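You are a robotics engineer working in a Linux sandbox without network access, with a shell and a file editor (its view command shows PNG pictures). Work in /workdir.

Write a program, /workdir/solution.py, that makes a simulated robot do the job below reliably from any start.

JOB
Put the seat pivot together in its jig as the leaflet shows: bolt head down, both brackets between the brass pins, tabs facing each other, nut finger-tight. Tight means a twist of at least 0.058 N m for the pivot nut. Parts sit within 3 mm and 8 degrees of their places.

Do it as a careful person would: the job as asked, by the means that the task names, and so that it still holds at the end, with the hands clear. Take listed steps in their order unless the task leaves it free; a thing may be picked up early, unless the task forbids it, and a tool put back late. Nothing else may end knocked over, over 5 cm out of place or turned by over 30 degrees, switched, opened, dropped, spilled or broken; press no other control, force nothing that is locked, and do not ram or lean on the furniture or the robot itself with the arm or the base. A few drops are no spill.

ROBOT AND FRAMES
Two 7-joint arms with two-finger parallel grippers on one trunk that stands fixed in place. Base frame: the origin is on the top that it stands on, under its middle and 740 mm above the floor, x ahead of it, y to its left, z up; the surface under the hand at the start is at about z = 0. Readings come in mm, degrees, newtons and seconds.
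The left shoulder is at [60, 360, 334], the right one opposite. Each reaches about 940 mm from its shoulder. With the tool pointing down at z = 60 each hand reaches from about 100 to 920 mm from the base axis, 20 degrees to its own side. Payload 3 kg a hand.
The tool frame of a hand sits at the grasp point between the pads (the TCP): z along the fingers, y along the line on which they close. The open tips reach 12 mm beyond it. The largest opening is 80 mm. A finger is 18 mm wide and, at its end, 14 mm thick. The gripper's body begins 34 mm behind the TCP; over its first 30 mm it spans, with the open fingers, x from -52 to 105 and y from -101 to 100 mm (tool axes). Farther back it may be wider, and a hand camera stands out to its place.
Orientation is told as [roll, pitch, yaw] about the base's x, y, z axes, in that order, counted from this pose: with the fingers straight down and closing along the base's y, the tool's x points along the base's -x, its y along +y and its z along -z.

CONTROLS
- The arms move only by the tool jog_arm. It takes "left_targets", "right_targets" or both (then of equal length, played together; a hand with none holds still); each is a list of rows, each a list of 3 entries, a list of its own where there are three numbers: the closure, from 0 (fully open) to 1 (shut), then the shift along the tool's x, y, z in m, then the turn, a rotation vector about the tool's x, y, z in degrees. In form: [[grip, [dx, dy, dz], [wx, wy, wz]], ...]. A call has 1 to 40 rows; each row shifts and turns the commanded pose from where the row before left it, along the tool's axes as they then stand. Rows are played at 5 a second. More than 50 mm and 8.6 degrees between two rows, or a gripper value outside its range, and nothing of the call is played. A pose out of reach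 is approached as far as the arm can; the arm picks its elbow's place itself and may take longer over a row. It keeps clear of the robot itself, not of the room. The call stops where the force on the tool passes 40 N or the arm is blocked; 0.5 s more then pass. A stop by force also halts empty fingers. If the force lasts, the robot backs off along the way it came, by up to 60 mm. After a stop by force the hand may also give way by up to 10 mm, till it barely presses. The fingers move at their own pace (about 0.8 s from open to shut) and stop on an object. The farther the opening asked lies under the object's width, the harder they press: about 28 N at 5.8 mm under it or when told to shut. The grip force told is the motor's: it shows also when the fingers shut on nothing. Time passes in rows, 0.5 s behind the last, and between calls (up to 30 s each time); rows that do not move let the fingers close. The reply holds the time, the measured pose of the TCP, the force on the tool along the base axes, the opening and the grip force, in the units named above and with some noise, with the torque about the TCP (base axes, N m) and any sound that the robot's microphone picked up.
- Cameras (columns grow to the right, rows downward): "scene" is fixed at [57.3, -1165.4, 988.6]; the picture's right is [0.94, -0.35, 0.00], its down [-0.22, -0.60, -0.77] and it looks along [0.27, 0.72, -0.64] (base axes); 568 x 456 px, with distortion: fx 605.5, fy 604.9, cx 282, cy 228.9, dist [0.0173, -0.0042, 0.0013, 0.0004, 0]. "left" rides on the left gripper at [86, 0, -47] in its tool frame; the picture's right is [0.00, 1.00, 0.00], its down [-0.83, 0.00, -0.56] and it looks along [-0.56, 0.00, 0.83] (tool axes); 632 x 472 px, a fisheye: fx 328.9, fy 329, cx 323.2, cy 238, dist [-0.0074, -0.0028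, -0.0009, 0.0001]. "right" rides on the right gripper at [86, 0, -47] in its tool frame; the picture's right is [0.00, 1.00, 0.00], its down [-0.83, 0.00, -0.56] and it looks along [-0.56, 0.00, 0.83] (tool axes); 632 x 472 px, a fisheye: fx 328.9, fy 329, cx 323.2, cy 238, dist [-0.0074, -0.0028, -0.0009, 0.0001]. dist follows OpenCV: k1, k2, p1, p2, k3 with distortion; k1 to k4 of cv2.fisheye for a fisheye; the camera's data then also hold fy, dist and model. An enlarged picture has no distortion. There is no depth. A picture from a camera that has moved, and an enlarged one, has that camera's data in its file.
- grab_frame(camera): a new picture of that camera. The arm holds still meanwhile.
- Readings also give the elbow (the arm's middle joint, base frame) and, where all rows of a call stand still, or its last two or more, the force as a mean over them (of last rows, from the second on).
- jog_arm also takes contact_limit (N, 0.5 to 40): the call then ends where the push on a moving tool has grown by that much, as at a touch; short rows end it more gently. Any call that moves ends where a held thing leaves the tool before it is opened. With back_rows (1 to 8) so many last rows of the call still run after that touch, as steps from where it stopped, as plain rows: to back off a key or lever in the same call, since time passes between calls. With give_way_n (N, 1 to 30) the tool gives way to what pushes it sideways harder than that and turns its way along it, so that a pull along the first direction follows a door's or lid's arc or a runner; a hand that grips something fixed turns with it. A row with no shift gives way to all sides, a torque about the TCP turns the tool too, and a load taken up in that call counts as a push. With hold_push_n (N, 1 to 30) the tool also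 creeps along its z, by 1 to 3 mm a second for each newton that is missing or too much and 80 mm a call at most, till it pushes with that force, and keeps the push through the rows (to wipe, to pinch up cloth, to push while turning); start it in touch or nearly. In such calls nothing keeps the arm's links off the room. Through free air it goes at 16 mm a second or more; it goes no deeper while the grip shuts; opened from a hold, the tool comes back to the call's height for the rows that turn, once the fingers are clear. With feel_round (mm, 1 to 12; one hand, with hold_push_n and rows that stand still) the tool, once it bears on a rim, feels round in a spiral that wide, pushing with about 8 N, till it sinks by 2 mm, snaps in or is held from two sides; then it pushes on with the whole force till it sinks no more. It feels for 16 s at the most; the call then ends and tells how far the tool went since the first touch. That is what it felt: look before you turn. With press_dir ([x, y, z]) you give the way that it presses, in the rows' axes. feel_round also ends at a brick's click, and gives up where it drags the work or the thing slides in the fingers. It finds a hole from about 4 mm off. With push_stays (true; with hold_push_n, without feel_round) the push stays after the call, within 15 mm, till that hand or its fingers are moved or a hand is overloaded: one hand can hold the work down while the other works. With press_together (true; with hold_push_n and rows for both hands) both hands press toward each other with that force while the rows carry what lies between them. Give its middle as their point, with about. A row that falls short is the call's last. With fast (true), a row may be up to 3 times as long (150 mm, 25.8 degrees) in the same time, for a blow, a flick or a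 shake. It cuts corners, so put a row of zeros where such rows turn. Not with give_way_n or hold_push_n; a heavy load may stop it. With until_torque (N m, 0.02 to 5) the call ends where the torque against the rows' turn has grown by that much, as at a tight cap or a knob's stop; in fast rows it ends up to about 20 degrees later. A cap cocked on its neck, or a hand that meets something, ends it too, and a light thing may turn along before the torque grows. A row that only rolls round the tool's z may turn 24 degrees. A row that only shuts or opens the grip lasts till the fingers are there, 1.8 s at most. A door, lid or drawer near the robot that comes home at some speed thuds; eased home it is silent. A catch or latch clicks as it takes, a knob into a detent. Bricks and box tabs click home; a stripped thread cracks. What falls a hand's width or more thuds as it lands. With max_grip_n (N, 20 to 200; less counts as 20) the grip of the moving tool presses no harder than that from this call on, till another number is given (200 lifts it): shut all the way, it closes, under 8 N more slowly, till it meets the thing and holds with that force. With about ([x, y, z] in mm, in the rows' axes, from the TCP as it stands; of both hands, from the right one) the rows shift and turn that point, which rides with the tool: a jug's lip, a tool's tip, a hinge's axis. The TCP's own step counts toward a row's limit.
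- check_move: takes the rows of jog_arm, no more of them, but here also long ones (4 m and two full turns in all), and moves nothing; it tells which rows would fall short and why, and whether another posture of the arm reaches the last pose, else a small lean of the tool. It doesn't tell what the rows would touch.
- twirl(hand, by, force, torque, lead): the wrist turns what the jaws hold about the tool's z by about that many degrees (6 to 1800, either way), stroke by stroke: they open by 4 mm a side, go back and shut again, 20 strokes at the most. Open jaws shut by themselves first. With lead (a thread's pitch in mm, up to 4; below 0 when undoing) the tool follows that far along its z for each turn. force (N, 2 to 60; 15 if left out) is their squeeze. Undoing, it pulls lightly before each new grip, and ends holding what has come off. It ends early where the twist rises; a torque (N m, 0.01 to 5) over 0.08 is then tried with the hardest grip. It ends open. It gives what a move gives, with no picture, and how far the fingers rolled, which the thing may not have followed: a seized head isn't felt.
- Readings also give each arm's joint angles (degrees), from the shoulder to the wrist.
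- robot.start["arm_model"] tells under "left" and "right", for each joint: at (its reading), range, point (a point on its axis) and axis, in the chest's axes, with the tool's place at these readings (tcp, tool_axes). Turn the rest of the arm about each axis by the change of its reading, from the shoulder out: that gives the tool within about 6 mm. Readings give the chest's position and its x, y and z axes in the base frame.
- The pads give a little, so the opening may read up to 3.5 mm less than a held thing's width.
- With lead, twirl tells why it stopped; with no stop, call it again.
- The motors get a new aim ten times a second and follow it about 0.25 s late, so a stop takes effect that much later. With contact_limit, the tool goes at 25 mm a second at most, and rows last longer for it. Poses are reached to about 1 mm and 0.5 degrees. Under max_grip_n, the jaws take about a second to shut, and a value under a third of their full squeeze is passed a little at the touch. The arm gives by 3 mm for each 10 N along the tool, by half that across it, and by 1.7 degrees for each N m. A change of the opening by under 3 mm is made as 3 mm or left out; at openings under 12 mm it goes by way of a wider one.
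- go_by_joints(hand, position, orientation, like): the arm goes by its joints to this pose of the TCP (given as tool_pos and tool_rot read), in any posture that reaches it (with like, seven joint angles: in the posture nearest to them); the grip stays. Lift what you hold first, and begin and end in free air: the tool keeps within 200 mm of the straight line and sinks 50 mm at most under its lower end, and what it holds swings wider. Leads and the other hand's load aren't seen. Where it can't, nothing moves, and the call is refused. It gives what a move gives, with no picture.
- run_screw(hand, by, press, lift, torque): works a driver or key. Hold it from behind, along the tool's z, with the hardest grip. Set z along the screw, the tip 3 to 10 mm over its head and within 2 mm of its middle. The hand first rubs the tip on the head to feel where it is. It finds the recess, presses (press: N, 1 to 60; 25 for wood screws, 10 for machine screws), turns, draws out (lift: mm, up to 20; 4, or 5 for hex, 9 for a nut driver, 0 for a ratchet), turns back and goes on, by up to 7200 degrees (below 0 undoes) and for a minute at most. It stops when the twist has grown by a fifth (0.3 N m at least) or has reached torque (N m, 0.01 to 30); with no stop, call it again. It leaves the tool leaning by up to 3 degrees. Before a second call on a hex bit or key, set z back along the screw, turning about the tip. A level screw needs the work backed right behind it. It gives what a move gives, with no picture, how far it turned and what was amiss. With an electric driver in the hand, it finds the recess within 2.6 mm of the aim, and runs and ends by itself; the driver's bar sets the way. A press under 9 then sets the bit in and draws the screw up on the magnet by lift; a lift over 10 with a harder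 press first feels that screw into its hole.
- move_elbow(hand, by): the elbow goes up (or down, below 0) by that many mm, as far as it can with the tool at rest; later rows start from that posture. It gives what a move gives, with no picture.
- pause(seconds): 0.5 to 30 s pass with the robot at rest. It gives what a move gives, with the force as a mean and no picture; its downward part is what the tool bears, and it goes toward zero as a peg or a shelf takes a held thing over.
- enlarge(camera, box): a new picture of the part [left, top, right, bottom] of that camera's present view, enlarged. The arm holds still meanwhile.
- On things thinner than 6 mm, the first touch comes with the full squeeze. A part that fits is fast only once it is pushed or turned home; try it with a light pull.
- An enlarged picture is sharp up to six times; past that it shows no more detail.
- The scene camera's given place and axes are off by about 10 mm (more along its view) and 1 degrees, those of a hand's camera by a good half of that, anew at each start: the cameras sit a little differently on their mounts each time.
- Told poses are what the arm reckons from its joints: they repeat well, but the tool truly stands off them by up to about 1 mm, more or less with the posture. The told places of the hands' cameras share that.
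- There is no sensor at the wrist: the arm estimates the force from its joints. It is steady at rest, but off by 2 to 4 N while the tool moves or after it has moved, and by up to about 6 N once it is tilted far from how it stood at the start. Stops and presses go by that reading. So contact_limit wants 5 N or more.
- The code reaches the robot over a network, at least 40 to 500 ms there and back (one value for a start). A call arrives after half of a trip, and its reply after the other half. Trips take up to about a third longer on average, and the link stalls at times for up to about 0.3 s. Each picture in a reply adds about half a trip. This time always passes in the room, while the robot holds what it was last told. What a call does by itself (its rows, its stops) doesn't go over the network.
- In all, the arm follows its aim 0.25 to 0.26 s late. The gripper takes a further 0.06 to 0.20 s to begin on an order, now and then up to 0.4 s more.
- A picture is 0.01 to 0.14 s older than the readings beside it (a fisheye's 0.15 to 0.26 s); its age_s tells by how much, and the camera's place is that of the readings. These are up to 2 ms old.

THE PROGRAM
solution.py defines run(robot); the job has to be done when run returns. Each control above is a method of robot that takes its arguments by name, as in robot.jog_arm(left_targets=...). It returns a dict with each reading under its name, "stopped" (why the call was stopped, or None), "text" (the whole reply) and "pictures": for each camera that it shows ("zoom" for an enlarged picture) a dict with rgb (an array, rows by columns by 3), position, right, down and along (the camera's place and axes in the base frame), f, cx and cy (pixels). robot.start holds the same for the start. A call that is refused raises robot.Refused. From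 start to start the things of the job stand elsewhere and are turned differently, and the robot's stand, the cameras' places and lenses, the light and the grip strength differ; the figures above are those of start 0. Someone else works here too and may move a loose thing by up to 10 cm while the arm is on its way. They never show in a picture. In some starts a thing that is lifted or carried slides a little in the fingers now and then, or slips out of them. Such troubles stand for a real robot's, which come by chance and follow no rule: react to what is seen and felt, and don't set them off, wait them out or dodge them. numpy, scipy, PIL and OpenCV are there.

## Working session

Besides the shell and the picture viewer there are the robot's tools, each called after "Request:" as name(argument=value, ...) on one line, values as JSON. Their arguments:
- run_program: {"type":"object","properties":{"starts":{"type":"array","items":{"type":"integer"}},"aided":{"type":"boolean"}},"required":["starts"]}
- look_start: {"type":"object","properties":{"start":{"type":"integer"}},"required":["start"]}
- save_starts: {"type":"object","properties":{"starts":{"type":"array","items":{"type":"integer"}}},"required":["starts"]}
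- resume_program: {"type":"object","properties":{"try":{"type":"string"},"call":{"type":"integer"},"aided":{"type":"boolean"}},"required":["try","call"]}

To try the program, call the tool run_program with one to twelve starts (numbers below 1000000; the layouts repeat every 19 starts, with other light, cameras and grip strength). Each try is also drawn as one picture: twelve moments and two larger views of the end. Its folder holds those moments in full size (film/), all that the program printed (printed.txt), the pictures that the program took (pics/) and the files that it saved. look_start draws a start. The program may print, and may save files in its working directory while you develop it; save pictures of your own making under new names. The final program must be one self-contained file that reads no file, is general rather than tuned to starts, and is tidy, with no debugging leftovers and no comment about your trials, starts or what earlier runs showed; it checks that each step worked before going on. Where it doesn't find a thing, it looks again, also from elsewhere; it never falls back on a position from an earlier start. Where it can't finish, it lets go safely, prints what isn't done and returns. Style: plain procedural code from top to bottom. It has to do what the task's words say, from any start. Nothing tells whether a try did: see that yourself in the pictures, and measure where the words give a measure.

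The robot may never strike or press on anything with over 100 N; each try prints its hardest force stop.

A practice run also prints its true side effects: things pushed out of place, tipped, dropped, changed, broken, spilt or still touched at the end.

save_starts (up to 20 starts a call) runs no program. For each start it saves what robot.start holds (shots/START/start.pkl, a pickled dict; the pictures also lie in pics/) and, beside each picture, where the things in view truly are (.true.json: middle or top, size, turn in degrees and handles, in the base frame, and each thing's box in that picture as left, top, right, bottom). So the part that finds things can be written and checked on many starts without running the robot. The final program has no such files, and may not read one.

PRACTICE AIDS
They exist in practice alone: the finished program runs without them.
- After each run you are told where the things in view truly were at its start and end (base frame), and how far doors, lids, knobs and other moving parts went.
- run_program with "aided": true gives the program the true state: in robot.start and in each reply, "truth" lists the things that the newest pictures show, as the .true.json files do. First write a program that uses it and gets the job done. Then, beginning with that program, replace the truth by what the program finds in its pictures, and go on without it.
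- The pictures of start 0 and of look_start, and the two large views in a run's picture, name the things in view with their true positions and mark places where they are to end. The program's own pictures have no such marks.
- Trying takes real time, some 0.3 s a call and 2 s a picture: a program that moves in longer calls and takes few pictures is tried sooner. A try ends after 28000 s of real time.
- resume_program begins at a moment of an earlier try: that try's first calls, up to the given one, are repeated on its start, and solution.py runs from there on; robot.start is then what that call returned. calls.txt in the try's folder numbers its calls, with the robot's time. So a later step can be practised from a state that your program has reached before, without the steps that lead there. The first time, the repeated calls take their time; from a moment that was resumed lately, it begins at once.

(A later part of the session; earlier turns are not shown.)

```bash
cd /workdir; wc -l src/* dev/*.py; cat src/00_head.py src/10_geom.py src/15_shapes.py
```

```text
   26 src/00_head.py
  114 src/10_geom.py
  182 src/15_shapes.py
  227 src/20_arm.py
  110 src/25_move.py
  100 src/30_cam.py
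  210 src/35_vision.py
   49 dev/base.py
    6 dev/build.py
   17 dev/collect0.py
   41 dev/collect1.py
   16 dev/env.py
   61 dev/fit0.py
    7 dev/lg.py
   19 dev/m_br.py
   17 dev/m_jig.py
   25 dev/m_rings.py
   13 dev/sheet.py
   17 dev/t_big.py
   17 dev/t_ik.py
   19 dev/tri.py
 1293 total
"""Assemble the seat pivot in its jig.

Order, from the leaflet: bolt (head in the hexagon pocket), lower bracket (tab
up), washer, spacer, tube, spacer, washer, upper bracket (tab down), nut.

Lengths are in mm and angles in degrees. A pose is a 4 x 4 matrix, in the base
frame unless its name says otherwise.
"""
from types import SimpleNamespace

import cv2
import numpy as np
from scipy import ndimage
from scipy.spatial.transform import Rotation

HANDS = ("left", "right")
OTHER = {"left": "right", "right": "left"}

# What the program knows: the robot, its last readings and the things it has seen.
state = SimpleNamespace()


class Setback(Exception):
    """A step did not work. It may be tried again."""


# ---------------------------------------------------------------- geometry

def unit(v):
    return v / (np.linalg.norm(v, axis=-1, keepdims=True) + 1e-12)


def wrap(angle, period=360.0):
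    return (angle + period / 2) % period - period / 2


def shift(x=0.0, y=0.0, z=0.0):
    pose = np.eye(4)
    pose[:3, 3] = x, y, z
    return pose


def turn(x=0.0, y=0.0, z=0.0):
    """The pose that turns by this rotation vector."""
    pose = np.eye(4)
    pose[:3, :3] = Rotation.from_rotvec([x, y, z], degrees=True).as_matrix()
    return pose


def inverse(pose):
    return np.linalg.inv(pose)


def carry(pose, points):
    """Points of the pose's own frame, in the frame that the pose is given in."""
    return np.asarray(points, float) @ pose[:3, :3].T + pose[:3, 3]


def twist_of(pose):
    return Rotation.from_matrix(pose[:3, :3]).as_rotvec(degrees=True)


def yaw_of(pose):
    return np.degrees(np.arctan2(pose[1, 0], pose[0, 0]))


def tilt_of(pose):
    return np.degrees(np.arccos(np.clip(pose[2, 2], -1, 1)))


def between(start, end, part):
    """The pose that lies this part of the way from start to end."""
    pose = start @ turn(*part * twist_of(inverse(start) @ end))
    pose[:3, 3] = start[:3, 3] + part * (end[:3, 3] - start[:3, 3])
    return pose


def steps(start, end, length, angle):
    """Poses along the straight way to end, at most this length and angle apart."""
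    way = inverse(start) @ end
    count = int(np.ceil(max(np.linalg.norm(way[:3, 3]) / length,
                            np.linalg.norm(twist_of(way)) / angle, 1)))
    return [between(start, end, (i + 1) / count) for i in range(count)]


def pointing_down(point, yaw, lean=0.0):
    """A tool pose at point. With lean above 0 the camera's side is the lower one."""
    return shift(*point) @ turn(z=yaw) @ turn(y=180 - lean)


def block(low, high, radius=0.0, pose=np.eye(4)):
    """A solid: a box in the frame of pose, with its upright edges rounded."""
    low, high = np.array(low, float), np.array(high, float)
    return pose @ shift(*(low + high) / 2), (high - low) / 2, radius


def post(x, y, radius, bottom, top):
    return block((x - radius, y - radius, bottom), (x + radius, y + radius, top), radius)


def placed(pose, solids):
    return [(pose @ frame, half, radius) for frame, half, radius in solids]


def distance_to(solids, points):
    """Distance from each point to the nearest solid, below 0 inside of one."""
    best = np.full(points.shape[:-1], 1e3)
    for frame, half, radius in solids:
        out = np.abs((points - frame[:3, 3]) @ frame[:3, :3]) - half
        x, y, z = out[..., 0] + radius, out[..., 1] + radius, out[..., 2]
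        flat = np.hypot(np.maximum(x, 0), np.maximum(y, 0))
        flat += np.minimum(np.maximum(x, y), 0) - radius
        gap = np.hypot(np.maximum(flat, 0), np.maximum(z, 0))
        best = np.minimum(best, gap + np.minimum(np.maximum(flat, z), 0))
    return best


def near_to(solids, points, reach):
    """The solids that may come within reach of the box round these points."""
    low, high = points.reshape(-1, 3).min(0) - reach, points.reshape(-1, 3).max(0) + reach
    return [solid for solid in solids
            if (np.abs(solid[0][:3, 3] - (low + high) / 2)
                < np.abs(solid[0][:3, :3]) @ solid[1] + (high - low) / 2).all()]


def skin(solids, spacing):
    """Points on the surfaces of the solids."""
    points = [np.zeros((0, 3))]
    for frame, half, radius in solids:
        axes = [np.linspace(-h, h, int(np.ceil(2 * h / spacing)) + 1) for h in half]
        grid = np.stack(np.meshgrid(*axes), -1).reshape(-1, 3)
        grid = grid[(np.abs(grid) > half - 1e-6).any(1)]
        core = np.clip(grid[:, :2], radius - half[:2], half[:2] - radius)
        out = grid[:, :2] - core
        length = np.linalg.norm(out, axis=1, keepdims=True)
        grid[:, :2] = core + out * np.minimum(1, radius / np.maximum(length, 1e-9))
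        points.append(carry(frame, grid))
    return np.vstack(points)


# ---------------------------------------------------------------- shapes of the things
#
# Each kind of thing has SOLIDS, to keep clear of, and EDGES, to be found in pictures.
# A row of edges holds a point, the tangent there, the normals of the two faces that
# meet there, and 1 if it shows only as the outline of a round face.

UP = np.array([0.0, 0.0, 1.0])


def edge_rows(points, tangents, first, second, smooth=0.0):
    parts = np.broadcast_arrays(points, unit(np.asarray(tangents, float)), first, second)
    return np.c_[np.hstack(parts), np.full(len(points), smooth)]


def moved_edges(pose, edges):
    turned = (edges[:, 3:12].reshape(-1, 3) @ pose[:3, :3].T).reshape(-1, 9)
    return np.c_[carry(pose, edges[:, :3]), turned, edges[:, 12]]


def arc(middle, radius, start, end, count):
    angles = np.radians(np.linspace(start, end, count))
    return np.asarray(middle) + radius * np.c_[np.cos(angles), np.sin(angles)]


def rim(corners, height, spacing, face=UP):
    """Edges along a level line of corners that has the material on its left."""
    corners = np.c_[np.asarray(corners, float), np.full(len(corners), height)]
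    along = np.r_[0, np.cumsum(np.linalg.norm(np.diff(corners, axis=0), axis=1))]
    count = max(2, round(along[-1] / spacing))
    marks = (np.arange(count) + 0.5) * along[-1] / count
    points = np.stack([np.interp(marks, along, column) for column in corners.T], 1)
    tangents = unit(np.diff(corners, axis=0))[np.searchsorted(along, marks) - 1]
    return edge_rows(points, tangents, np.cross(tangents, UP), face)


def slab(corners, bottom, top, spacing):
    return np.vstack([rim(corners, top, spacing), rim(corners, bottom, spacing, -UP)])


def rectangle(x0, y0, x1, y1):
    return [(x0, y0), (x1, y0), (x1, y1), (x0, y1), (x0, y0)]


def lathe(profile, spacing, x=0.0, y=0.0):
    """Edges of a round thing. The (radius, height) profile has the material on its left."""
    profile = np.array(profile, float)
    runs = np.diff(profile, axis=0)
    normals = unit(np.c_[runs[:, 1], -runs[:, 0]])

    def swept(pair, degrees):
        return np.c_[pair[0] * np.cos(np.radians(degrees)), pair[0] * np.sin(np.radians(degrees)),
                     np.full(len(degrees), pair[1])]

    rows = []
    for i in range(1, len(runs)):
        round_ = np.linspace(0, 360, max(10, round(6.28 * profile[i, 0] / spacing)), False)
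        rows.append(edge_rows(swept(profile[i], round_), swept((1, 0), round_ + 90),
                              swept(normals[i - 1], round_), swept(normals[i], round_)))
    round_ = np.arange(0, 360, 6.0)
    for start, run, normal in zip(profile, runs, normals):
        if run[1] > 3.5:
            count = int(np.clip(run[1] / spacing, 2, 20))
            for part in (np.arange(count) + 0.5) / count:
                rows.append(edge_rows(swept(start + part * run, round_), swept(run, round_),
                                      swept(normal, round_ - 3), swept(normal, round_ + 3), 1))
    return moved_edges(shift(x, y), np.vstack(rows))


def ring(radius, height, bevel, mouth):
    """Edges of a ring with a countersunk bore, about its middle."""
    half, sink = height / 2, mouth - 4.3
    upper = [(radius, half - bevel), (radius - bevel, half), (mouth, half),
             (4.3, half - sink)]
    lower = [(r, -z) for r, z in upper[::-1]]
    return lathe([(4.3, 0)] + lower + upper + [(4.3, 0)], 1.3)


def hexagon(radius):
    return arc((0, 0), radius, 0, 360, 7)


def hex_corners(radius, bottom, top):
    """The upright edges of a hexagon."""
    heights = np.linspace(bottom, top, 5)[1:-1]
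    return np.vstack([edge_rows(np.c_[np.tile(arc((0, 0), radius, a, a, 1), (3, 1)), heights], UP,
                                turn(z=a - 30)[:3, 0], turn(z=a + 30)[:3, 0])
                      for a in range(0, 360, 60)])


# The brackets: a strip that runs from the pivot hole along x, bends round to the left and
# ends in a tab. The origin is in the middle of the hole.
STRIP, THICK, LEG, BEND, SWEEP, SECOND_LEG, NECK = 10.5, 4.0, 42.0, 24.0, 130.0, 38.0, 9.0
TAB_SLOPE, TAB_LENGTH = 60.0, 22.0


def on_strip(length):
    """The pose on a bracket's middle line this far from the hole, with x along the line."""
    angle = np.clip(np.degrees((length - LEG) / BEND), 0, SWEEP)
    beyond = max(0.0, length - LEG - np.radians(SWEEP) * BEND)
    return shift(min(length, LEG), BEND) @ turn(z=angle) @ shift(beyond, -BEND)


def bracket(tab_way):
    """Edges and solids of the bracket whose tab points up (1) or down (-1)."""
    bent = LEG + np.radians(SWEEP) * BEND
    end = bent + SECOND_LEG
    lengths = np.r_[np.linspace(LEG, bent, 40), end]
    widths = np.interp(lengths, (bent, end), (STRIP, NECK))
    right = [carry(on_strip(s), (0, -w, 0))[:2] for s, w in zip(lengths, widths)]
    left = [carry(on_strip(s), (0, w, 0))[:2] for s, w in zip(lengths, widths)]
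    outline = np.vstack([left[::-1], arc((0, 0), STRIP, 90, 270, 20), right])
    tab = on_strip(end) @ turn(y=-tab_way * TAB_SLOPE)
    tab_outline = np.vstack([[(2, -NECK)], arc((TAB_LENGTH, 0), NECK, -90, 90, 20), [(2, NECK)]])
    half = THICK / 2
    edges = np.vstack([
        slab(outline, -half, half, 2.5), slab(arc((0, 0), 4.25, 360, 0, 40), -half, half, 1.2),
        moved_edges(tab, slab(tab_outline, -half, half, 2.5)),
        moved_edges(tab, slab(arc((TAB_LENGTH, 0), 4.25, 360, 0, 40), -half, half, 2.5))])
    solids = [block((-STRIP, -STRIP, -half), (LEG + STRIP, STRIP, half), STRIP),
              block((-NECK, -NECK, -half), (SECOND_LEG, NECK, half), 0, on_strip(bent)),
              block((-2, -NECK, -half), (TAB_LENGTH + NECK, NECK, half), 4, tab)]
    solids += [block((-STRIP, -STRIP, -half), (STRIP, STRIP, half), STRIP, on_strip(s))
               for s in np.linspace(LEG, bent, 7)]
    return edges, solids


# The jig's origin is on the table under the pocket, with x towards the pins.
PLATE_TOP, POCKET_FLOOR, PIN_TOP, BOLT_LENGTH = 15.8, 10.0, 112.0, 100.3
PINS = [(36.0, -15.3), (36.0, 15.3)]
SHEET = shift(y=-96.5) @ turn(x=63)
RIBS = [(-75.0, -26.0), (-20.0, -26.0)]
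CUP = (-75.0, 20.0)
PEGS = []

EDGES, SOLIDS = {}, {}
EDGES["lower bracket"], SOLIDS["lower bracket"] = bracket(1)
EDGES["upper bracket"], SOLIDS["upper bracket"] = bracket(-1)

RADIUS = {"washer": 12.0, "spacer": 8.9, "tube": 11.0, "nut": 8.5}
HEIGHT = {"washer": 4.5, "spacer": 11.0, "tube": 48.0, "nut": 9.0}
for name, bevel, mouth in (("washer", 0.4, 5.0), ("spacer", 0.5, 5.1), ("tube", 0.4, 5.3)):
    EDGES[name] = ring(RADIUS[name], HEIGHT[name], bevel, mouth)
    SOLIDS[name] = [post(0, 0, RADIUS[name], -HEIGHT[name] / 2, HEIGHT[name] / 2)]

EDGES["nut"] = np.vstack([
    lathe([(4.05, 0), (4.05, -4), (4.6, -4.5), (8.5, -4.5), (8.5, -3.3), (6.5, -2.2)], 1.3),
    lathe([(7.5, 3.8), (6.3, 4.5), (4.6, 4.5), (4.05, 4), (4.05, 0)], 1.3),
    rim(hexagon(7.5), 4.2, 1.3), rim(hexagon(7.5), -2.3, 1.3, -UP), hex_corners(7.5, -2.5, 3.9)])
SOLIDS["nut"] = [post(0, 0, 8.5, -4.5, -3), post(0, 0, 7, -3, 4.5)]

# The bolt's origin is in the middle of its tip, and its head lies towards -z.
EDGES["bolt"] = np.vstack([
    lathe([(4, -95), (4, -24), (4, -0.9), (3.1, 0), (0, 0)], 1.2),
    slab(hexagon(7.5), 0.3 - BOLT_LENGTH, -95, 1.3), hex_corners(7.5, -BOLT_LENGTH, -95)])
EDGES["bolt"] = EDGES["bolt"][np.abs(EDGES["bolt"][:, 2] + 24) > 0.01]
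SOLIDS["bolt"] = [post(0, 0, 4, -95, 0), post(0, 0, 7, -BOLT_LENGTH, -95)]

EDGES["jig"] = np.vstack(
    [rim(rectangle(-24, -24, 82, 66), PLATE_TOP, 4), rim(hexagon(7.7)[::-1], PLATE_TOP, 1.5),
     rim(rectangle(-59.7, -49.7, 109.7, 79.7), 9.8, 10)]
    + [rim(arc((x, y), 5.3, 0, 360, 30), 12, 3) for x in (-49, 99) for y in (-39, 69)]
    + [lathe([(3.9, 30), (3.9, 102)], 6, x, y) for x, y in PINS])
SOLIDS["jig"] = ([block((-60, -50, 0), (110, 80, 10)), block((-24, -24, 10), (82, 66, PLATE_TOP))]
                 + [post(x, y, 5.3, 10, 13) for x in (-49, 99) for y in (-39, 69)]
                 + [post(x, y, 4, PLATE_TOP, PIN_TOP) for x, y in PINS])

EDGES["board"] = np.vstack(
    [slab(rectangle(-110, -55, 110, 55), 0, 8, 6), rim(arc(CUP, 16, 0, 360, 40), 30, 3)]
    + [rim(rectangle(x - 5, y - 19, x + 5, y + 19), 16, 5) for x, y in RIBS])
SOLIDS["board"] = ([block((-110, -55, 0), (110, 55, 8)), post(*CUP, 16, 8, 30)]
                   + [block((x - 5, y - 19, 8), (x + 5, y + 19, 16)) for x, y in RIBS])

EDGES["rest"] = np.vstack([slab(rectangle(-122.5, -47.5, 122.5, 47.5), 0, 8, 6)]
                          + [rim(arc((x, y), 5, 0, 360, 30), top, 3) for x, y, top in PEGS])
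SOLIDS["rest"] = ([block((-122.5, -47.5, 0), (122.5, 47.5, 8))]
                  + [post(x, y, 5, 8, top) for x, y, top in PEGS])

EDGES["leaflet"] = moved_edges(SHEET, rim([(-210, 200), (-210, 0), (210, 0), (210, 200)], 0, 6))
SOLIDS["leaflet"] = [block((-211, 0, -60), (211, 298, 0), pose=SHEET),
                     block((-211, -50, 0), (211, 100, 90)), block((-211, 0, 0), (211, 100, 190))]
```

```bash
cd /workdir; cat src/20_arm.py src/25_move.py
```

```text
# ---------------------------------------------------------------- the arms

SIDE = {"left": -1.0, "right": 1.0}
UPPER_ARM = np.array([82.5, 0.0, 316.0])
FOREARM = np.array([-82.5, 0.0, 384.0])
WRIST_TO_TCP = np.array([-88.0, 0.0, 207.0])
CAMERA_PLACE = np.array([86.0, 0.0, -48.0])
PARKED = np.array([-65.0, -25.0, 0.0, 125.0, 0.0, 80.0, -20.0])
READY = np.array([10.0, -30.0, 0.0, 135.0, 0.0, 75.0, 0.0])

HAND_BODY = [block((-22, -102, -62), (22, 102, -35), 8),
             block((-32, -102, -145), (32, 102, -62), 20),
             block((-53, -19, -82), (-22, 19, -37)),
             block((66, -17, -72), (106, 17, -34)),
             block((25, -10, -104), (90, 10, -62))]
FIXTURES = [post(0, 0, 55, 0, 110), block((-115, -40, 0), (70, 40, 125), 20),
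            post(-80, 0, 40, 0, 1300), block((790, -900, 0), (900, 600, 1300))]


def fingers(opening):
    solids = []
    for side in (turn(), turn(z=180)):
        solids.append(block((-9, opening / 2, -10), (9, opening / 2 + 14, 12), pose=side))
        solids.append(block((-11, opening / 2 + 5, -36), (11, opening / 2 + 26, -10), pose=side))
    return solids


def spin(axis, angles):
    """Rotation matrices about the y (1) or the z (2) axis."""
    c, s = np.cos(np.radians(angles)), np.sin(np.radians(angles))
    i, j = (axis + 1) % 3, (axis + 2) % 3
    result = np.zeros((len(c), 3, 3))
    result[:, axis, axis] = 1
    result[:, i, i], result[:, i, j], result[:, j, i], result[:, j, j] = c, -s, s, c
    return result


def shoulder_of(hand):
    return np.array([60.0, -360.0 * SIDE[hand], 334.0])


def chain(hand, joints):
    """For rows of joint angles: each link's axes, a point on each joint, and the TCP."""
    axes = [spin(2, SIDE[hand] * joints[:, 0])]
    for i in range(1, 7):
        axes.append(axes[-1] @ (spin(1, joints[:, i]) if i % 2
                                else spin(2, SIDE[hand] * joints[:, i])))
    shoulder = np.tile(shoulder_of(hand), (len(joints), 1))
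    elbow = shoulder + axes[2] @ UPPER_ARM
    wrist = elbow + axes[3] @ FOREARM
    tcp = wrist + axes[5] @ WRIST_TO_TCP
    return axes, [shoulder, shoulder, shoulder, elbow, wrist, wrist, tcp]


def pose_at(hand, joints):
    axes, points = chain(hand, joints[None])
    pose = shift(*points[6][0])
    pose[:3, :3] = axes[6][0]
    return pose


def limit_room(hand, joints):
    low, high = np.array(state.robot.start["arm_model"][hand]["range"]).T
    return np.minimum(joints - low, high - joints).min(-1)


def postures(hand, pose):
    """The joint angles that reach pose, sampled over the last joint's range."""
    low, high = np.array(state.robot.start["arm_model"][hand]["range"]).T
    last = np.tile(np.arange(low[6], high[6], 2.0), 4)
    wrist_way = np.tile(np.repeat([1, -1], len(last) // 4), 2)
    shoulder_way = np.repeat([1, -1], len(last) // 2)
    sixth = pose[:3, :3] @ spin(2, -SIDE[hand] * last)
    reach = pose[:3, 3] - sixth @ WRIST_TO_TCP - shoulder_of(hand)
    a, b = np.linalg.norm(UPPER_ARM), np.linalg.norm(FOREARM)
    bend = ((reach ** 2).sum(1) - a * a - b * b) / (2 * a * b)
    fourth = np.degrees(np.arccos(np.clip(bend, -1, 1)) + np.arccos(UPPER_ARM @ FOREARM / a / b))
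    in_fourth = spin(1, -fourth) @ UPPER_ARM + FOREARM
    in_sixth = np.einsum("nij,ni->nj", sixth, reach)
    slope = in_fourth[:, 2] / np.hypot(in_sixth[:, 0], in_sixth[:, 2])
    pitch = np.degrees(np.arctan2(-in_sixth[:, 0], in_sixth[:, 2])
                       + wrist_way * np.arccos(np.clip(slope, -1, 1)))
    in_fifth = np.einsum("nij,nj->ni", spin(1, pitch), in_sixth)
    roll = np.degrees(np.arctan2(0, in_fourth[:, 0]) - np.arctan2(in_fifth[:, 1], in_fifth[:, 0]))
    third = sixth @ spin(1, -pitch) @ spin(2, -roll) @ spin(1, -fourth)
    swing = np.degrees(np.arctan2(shoulder_way * third[:, 1, 2], shoulder_way * third[:, 0, 2]))
    lift = shoulder_way * np.degrees(np.arccos(np.clip(third[:, 2, 2], -1, 1)))
    swivel = np.degrees(np.arctan2(shoulder_way * third[:, 2, 1], -shoulder_way * third[:, 2, 0]))
    joints = np.c_[SIDE[hand] * swing, lift, SIDE[hand] * swivel, fourth,
                   SIDE[hand] * roll, pitch, last]
    joints = low + (joints - low) % 360
    return joints[(np.abs(bend) < 1) & (np.abs(slope) < 1) & (joints < high).all(1)]


def track(hand, joints, pose):
    """Move each posture to a pose nearby with the least joint motion; also tell the miss."""
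    for _ in range(3):
        axes, points = chain(hand, joints)
        left = Rotation.from_matrix(pose[:3, :3] @ axes[6].transpose(0, 2, 1)).as_rotvec()
        error = np.c_[pose[:3, 3] - points[6], 300 * left]
        columns = []
        for i in range(7):
            axis = axes[i][:, :, 1] if i % 2 else SIDE[hand] * axes[i][:, :, 2]
            columns.append(np.c_[np.cross(axis, points[6] - points[i]), 300 * axis])
        jacobian = np.stack(columns, -1)
        square = jacobian @ jacobian.transpose(0, 2, 1) + 100 * np.eye(6)
        push = np.linalg.solve(square, error[..., None])
        joints = joints + np.degrees((jacobian * push).sum(1))
    return joints, np.linalg.norm(error, axis=1)


def link_balls(hand, joints):
    """Middles and radii of balls that cover the arm, from its foot to the hand."""
    axes, points = chain(hand, joints)
    layout = [(0, 0, (0, 0, -280), 75), (0, 0, (0, 0, -200), 65), (0, 0, (0, 0, -110), 62),
              (0, 0, (0, -55, 0), 65), (0, 0, (0, 55, 0), 65),
              (1, 0, (0, 0, 110), 62), (1, 0, (0, 0, 210), 62),
              (3, 3, (0, -50, 0), 62), (3, 3, (0, 50, 0), 62), (3, 3, (-82, 0, 80), 62),
              (4, 4, (0, 0, -210), 62), (4, 4, (0, 60, -110), 55),
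              (4, 4, (0, 60, 0), 58), (4, 4, (0, 0, 0), 56),
              (5, 4, (-88, 0, -25), 52), (5, 4, (-88, 0, 45), 50)]
    middles = [points[joint] + axes[link] @ np.array(place, float)
               for link, joint, place, _ in layout]
    return np.stack(middles, 1), np.array([ball[3] for ball in layout])


def obstacles(leave_out=()):
    """The solids of the room and of the things that lie about."""
    solids = list(FIXTURES)
    for thing in state.things:
        if not any(thing is other for other in leave_out):
            solids += placed(thing.pose, SOLIDS[thing.kind])
    return solids


def hand_points(hand, spacing):
    """Points on the hand and on what it holds, in the tool's frame."""
    solids = HAND_BODY + fingers(state.reading[hand + "_finger_gap"])
    if state.held[hand] is not None:
        solids = solids + placed(state.held[hand].pose, SOLIDS[state.held[hand].kind])
    return skin(solids, spacing)


def arm_room(hand, joints, with_hand=False):
    """For rows of joint angles: the least gap to the room, to the arm itself and its twin."""
    middles, radii = link_balls(hand, joints)
    axes, points = chain(hand, joints)
    outline = hand_points(hand, 25 if with_hand else 45)
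    tool = np.einsum("nij,kj->nki", axes[6], outline) + points[6][:, None]
    moving = np.concatenate([middles[:, 5:], tool], 1)
    sizes = np.r_[radii[5:], np.zeros(len(outline))]
    count = len(sizes) if with_hand else len(radii) - 5
    solids = near_to(obstacles(), moving[:, :count], 120)
    gaps = np.minimum(distance_to(solids, moving[:, :count]), moving[:, :count, 2])
    room = (gaps - sizes[:count]).min(1)
    twin = joints_of(OTHER[hand])
    balls = list(zip(link_balls(OTHER[hand], twin[None])[0][0], radii))
    balls.append((carry(pose_at(OTHER[hand], twin), (0, 0, -60)), 115))
    for middle, radius in balls:
        room = np.minimum(room, (np.linalg.norm(moving - middle, axis=2) - sizes).min(1) - radius)
    for i in range(7):
        gaps = np.linalg.norm(moving[:, 7:] - middles[:, i, None], axis=2) - sizes[7:]
        room = np.minimum(room, gaps.min(1) - radii[i])
    return room


def hand_room(points, poses, solids):
    """The least gap between points of the tool's frame, taken through poses, and the solids."""
    swept = np.stack([carry(pose, points) for pose in poses])
    return distance_to(near_to(solids, swept, 40), swept).min()


def best_posture(hand, poses):
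    """The posture at the first pose from which the arm best passes through all the others.

    Returns its cost and joint angles; the cost is infinite where there is none.
    """
    first = postures(hand, poses[0])
    first = first[limit_room(hand, first) > 3]
    first = first[::1 + len(first) // 80]
    if not len(first):
        return np.inf, None
    joints, limits, room = first, limit_room(hand, first), arm_room(hand, first)
    cost = np.abs(first - joints_of(hand)).max(1) / 150 + (np.abs(first[:, 2]) / 110) ** 2
    for start, end in zip(poses, poses[1:]):
        for pose in steps(start, end, 20, 8):
            before = joints
            joints, miss = track(hand, joints, pose)
            limits = np.minimum(limits, limit_room(hand, joints))
            cost += np.where(miss > 1.5, np.inf, (np.abs(joints - before).max(1) / 20) ** 4)
        room = np.minimum(room, arm_room(hand, joints))
    cost += 2 * np.clip(1 - limits / 20, 0, 2) ** 2 + 2 * np.clip(1 - room / 50, 0, 2) ** 2
    cost[(limits < 2) | (room < 8)] = np.inf
    return cost.min(), first[cost.argmin()]


def way_is_clear(hand, start, end):
    count = int(np.abs(end - start).max() / 3) + 2
    room = arm_room(hand, np.linspace(start, end, count), with_hand=True)
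    return room.min() >= min(30, room[0] - 3, room[-1] - 3)


def joint_way(hand, goal):
    """Postures that lead from the present one to goal by clear, straight joint moves."""
    start = joints_of(hand)
    if way_is_clear(hand, start, goal):
        return [goal]
    ends = []
    for joints in (start, goal):
        raised, pose = joints[None], pose_at(hand, joints)
        for above in steps(pose, shift(z=max(20, 330 - pose[2, 3])) @ pose, 20, 8):
            higher, miss = track(hand, raised, above)
            if miss[0] > 1.5 or limit_room(hand, higher)[0] < 2:
                break
            raised = higher
        ends.append(raised[0] if way_is_clear(hand, joints, raised[0]) else joints)
    middle = (ends[0] + ends[1]) / 2
    ready = np.r_[middle[0], READY[1:6], middle[6]]
    trials = [middle, (middle + ready) / 2, ready, READY]
    trials += list(middle + np.random.default_rng(0).normal(0, 30, (60, 7)))
    for via in trials:
        if (limit_room(hand, via) > 3 and arm_room(hand, via[None], with_hand=True)[0] > 30
                and way_is_clear(hand, ends[0], via) and way_is_clear(hand, via, ends[1])):
            return [ends[0], via, ends[1], goal]
    raise Setback("no clear way for the %s arm" % hand)


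# ---------------------------------------------------------------- moving

def command(name, **arguments):
    """Call one of the robot's controls and keep its readings."""
    try:
        reply = getattr(state.robot, name)(**arguments)
    except state.robot.Refused as refusal:
        raise Setback("%s was refused: %s" % (name, refusal))
    if "left_tool_pos" in reply:
        state.reading = reply
    return reply


def joints_of(hand):
    return np.array(state.reading[hand + "_joint angles"], float)


def tool_pose(hand):
    roll, pitch, yaw = state.reading[hand + "_tool_rot"]
    return (shift(*state.reading[hand + "_tool_pos"])
            @ turn(z=yaw) @ turn(y=pitch) @ turn(x=roll) @ turn(y=180))


def rows_through(hand, start, poses, length=45.0):
    rows = []
    for end in poses:
        for pose in steps(start, end, length, 8.0):
            way = inverse(start) @ pose
            rows.append([state.grip[hand], (way[:3, 3] / 1000).tolist(), twist_of(way).tolist()])
            start = pose
    return rows


def play(hand, rows, **options):
    """Play rows; the aim is then where the last of them ended. Returns why they stopped."""
    for i in range(0, len(rows), 40):
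        reply = command("jog_arm", **{hand + "_targets": rows[i:i + 40]}, **options)
        for _, move, twist in rows[i:i + 40]:
            state.aim[hand] = state.aim[hand] @ shift(*1000 * np.array(move)) @ turn(*twist)
        miss = np.linalg.norm(tool_pose(hand)[:3, 3] - state.aim[hand][:3, 3])
        if reply["stopped"] or miss > 8 or "hold_push_n" in options:
            state.aim[hand] = tool_pose(hand)
        if reply["stopped"] or (miss > 8 and "hold_push_n" not in options):
            return reply["stopped"] or "it fell short"
    return None


def still(hand, count=1):
    return [[state.grip[hand], [0.0] * 3, [0.0] * 3]] * count


def glide(hand, *poses, length=45.0, **options):
    """Move the tool in straight lines through free air."""
    rows = rows_through(hand, state.aim[hand], poses, length)
    stopped = play(hand, rows + still(hand), **options)
    if stopped:
        raise Setback("the %s hand was stopped: %s" % (hand, stopped))


def go_to_posture(hand, goal):
    """Go by the joints, in stretches short enough to keep to the way that was checked."""
    start = joints_of(hand)
    for end in joint_way(hand, goal):
        swing = np.abs(end - start)
        if swing.max() < 0.5:
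            continue
        count = int(np.ceil(max(swing[:6].max() / 70, swing[6] / 120)))
        for joints in np.linspace(start, end, count + 1)[1:]:
            pose = pose_at(hand, joints)
            angles = Rotation.from_matrix((pose @ turn(y=180))[:3, :3]).as_euler("xyz", True)
            reply = command("go_by_joints", hand=hand, position=pose[:3, 3].tolist(),
                            orientation=angles.tolist(), like=joints.tolist())
            state.aim[hand] = pose
            if reply["stopped"] or np.linalg.norm(tool_pose(hand)[:3, 3] - pose[:3, 3]) > 8:
                state.aim[hand] = tool_pose(hand)
                raise Setback("the %s arm was stopped: %s" % (hand, reply["stopped"]))
        start = end


def park(hand):
    if np.abs(joints_of(hand) - PARKED)[:6].max() > 15:
        go_to_posture(hand, PARKED)


def travel(hand, *poses):
    """Go to the first pose, in a posture that also passes through the others."""
    park(OTHER[hand])
    cost, goal = best_posture(hand, poses)
    if not np.isfinite(cost):
        raise Setback("out of the %s arm's reach" % hand)
    go_to_posture(hand, goal)


def set_opening(hand, opening):
    state.grip[hand] = float(np.clip(1 - opening / 80, 0, 1))
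    play(hand, still(hand, 2))


def begin(robot):
    state.robot, state.reading = robot, robot.start
    state.aim = {hand: tool_pose(hand) for hand in HANDS}
    state.grip = dict.fromkeys(HANDS, 0.0)
    state.held = dict.fromkeys(HANDS)
    state.mount = {hand: np.eye(4) for hand in HANDS}
    state.camera_in_tool = {
        hand: inverse(tool_pose(hand)) @ as_view(robot.start["pictures"][hand], hand).told
        for hand in HANDS}
    state.things = []
```

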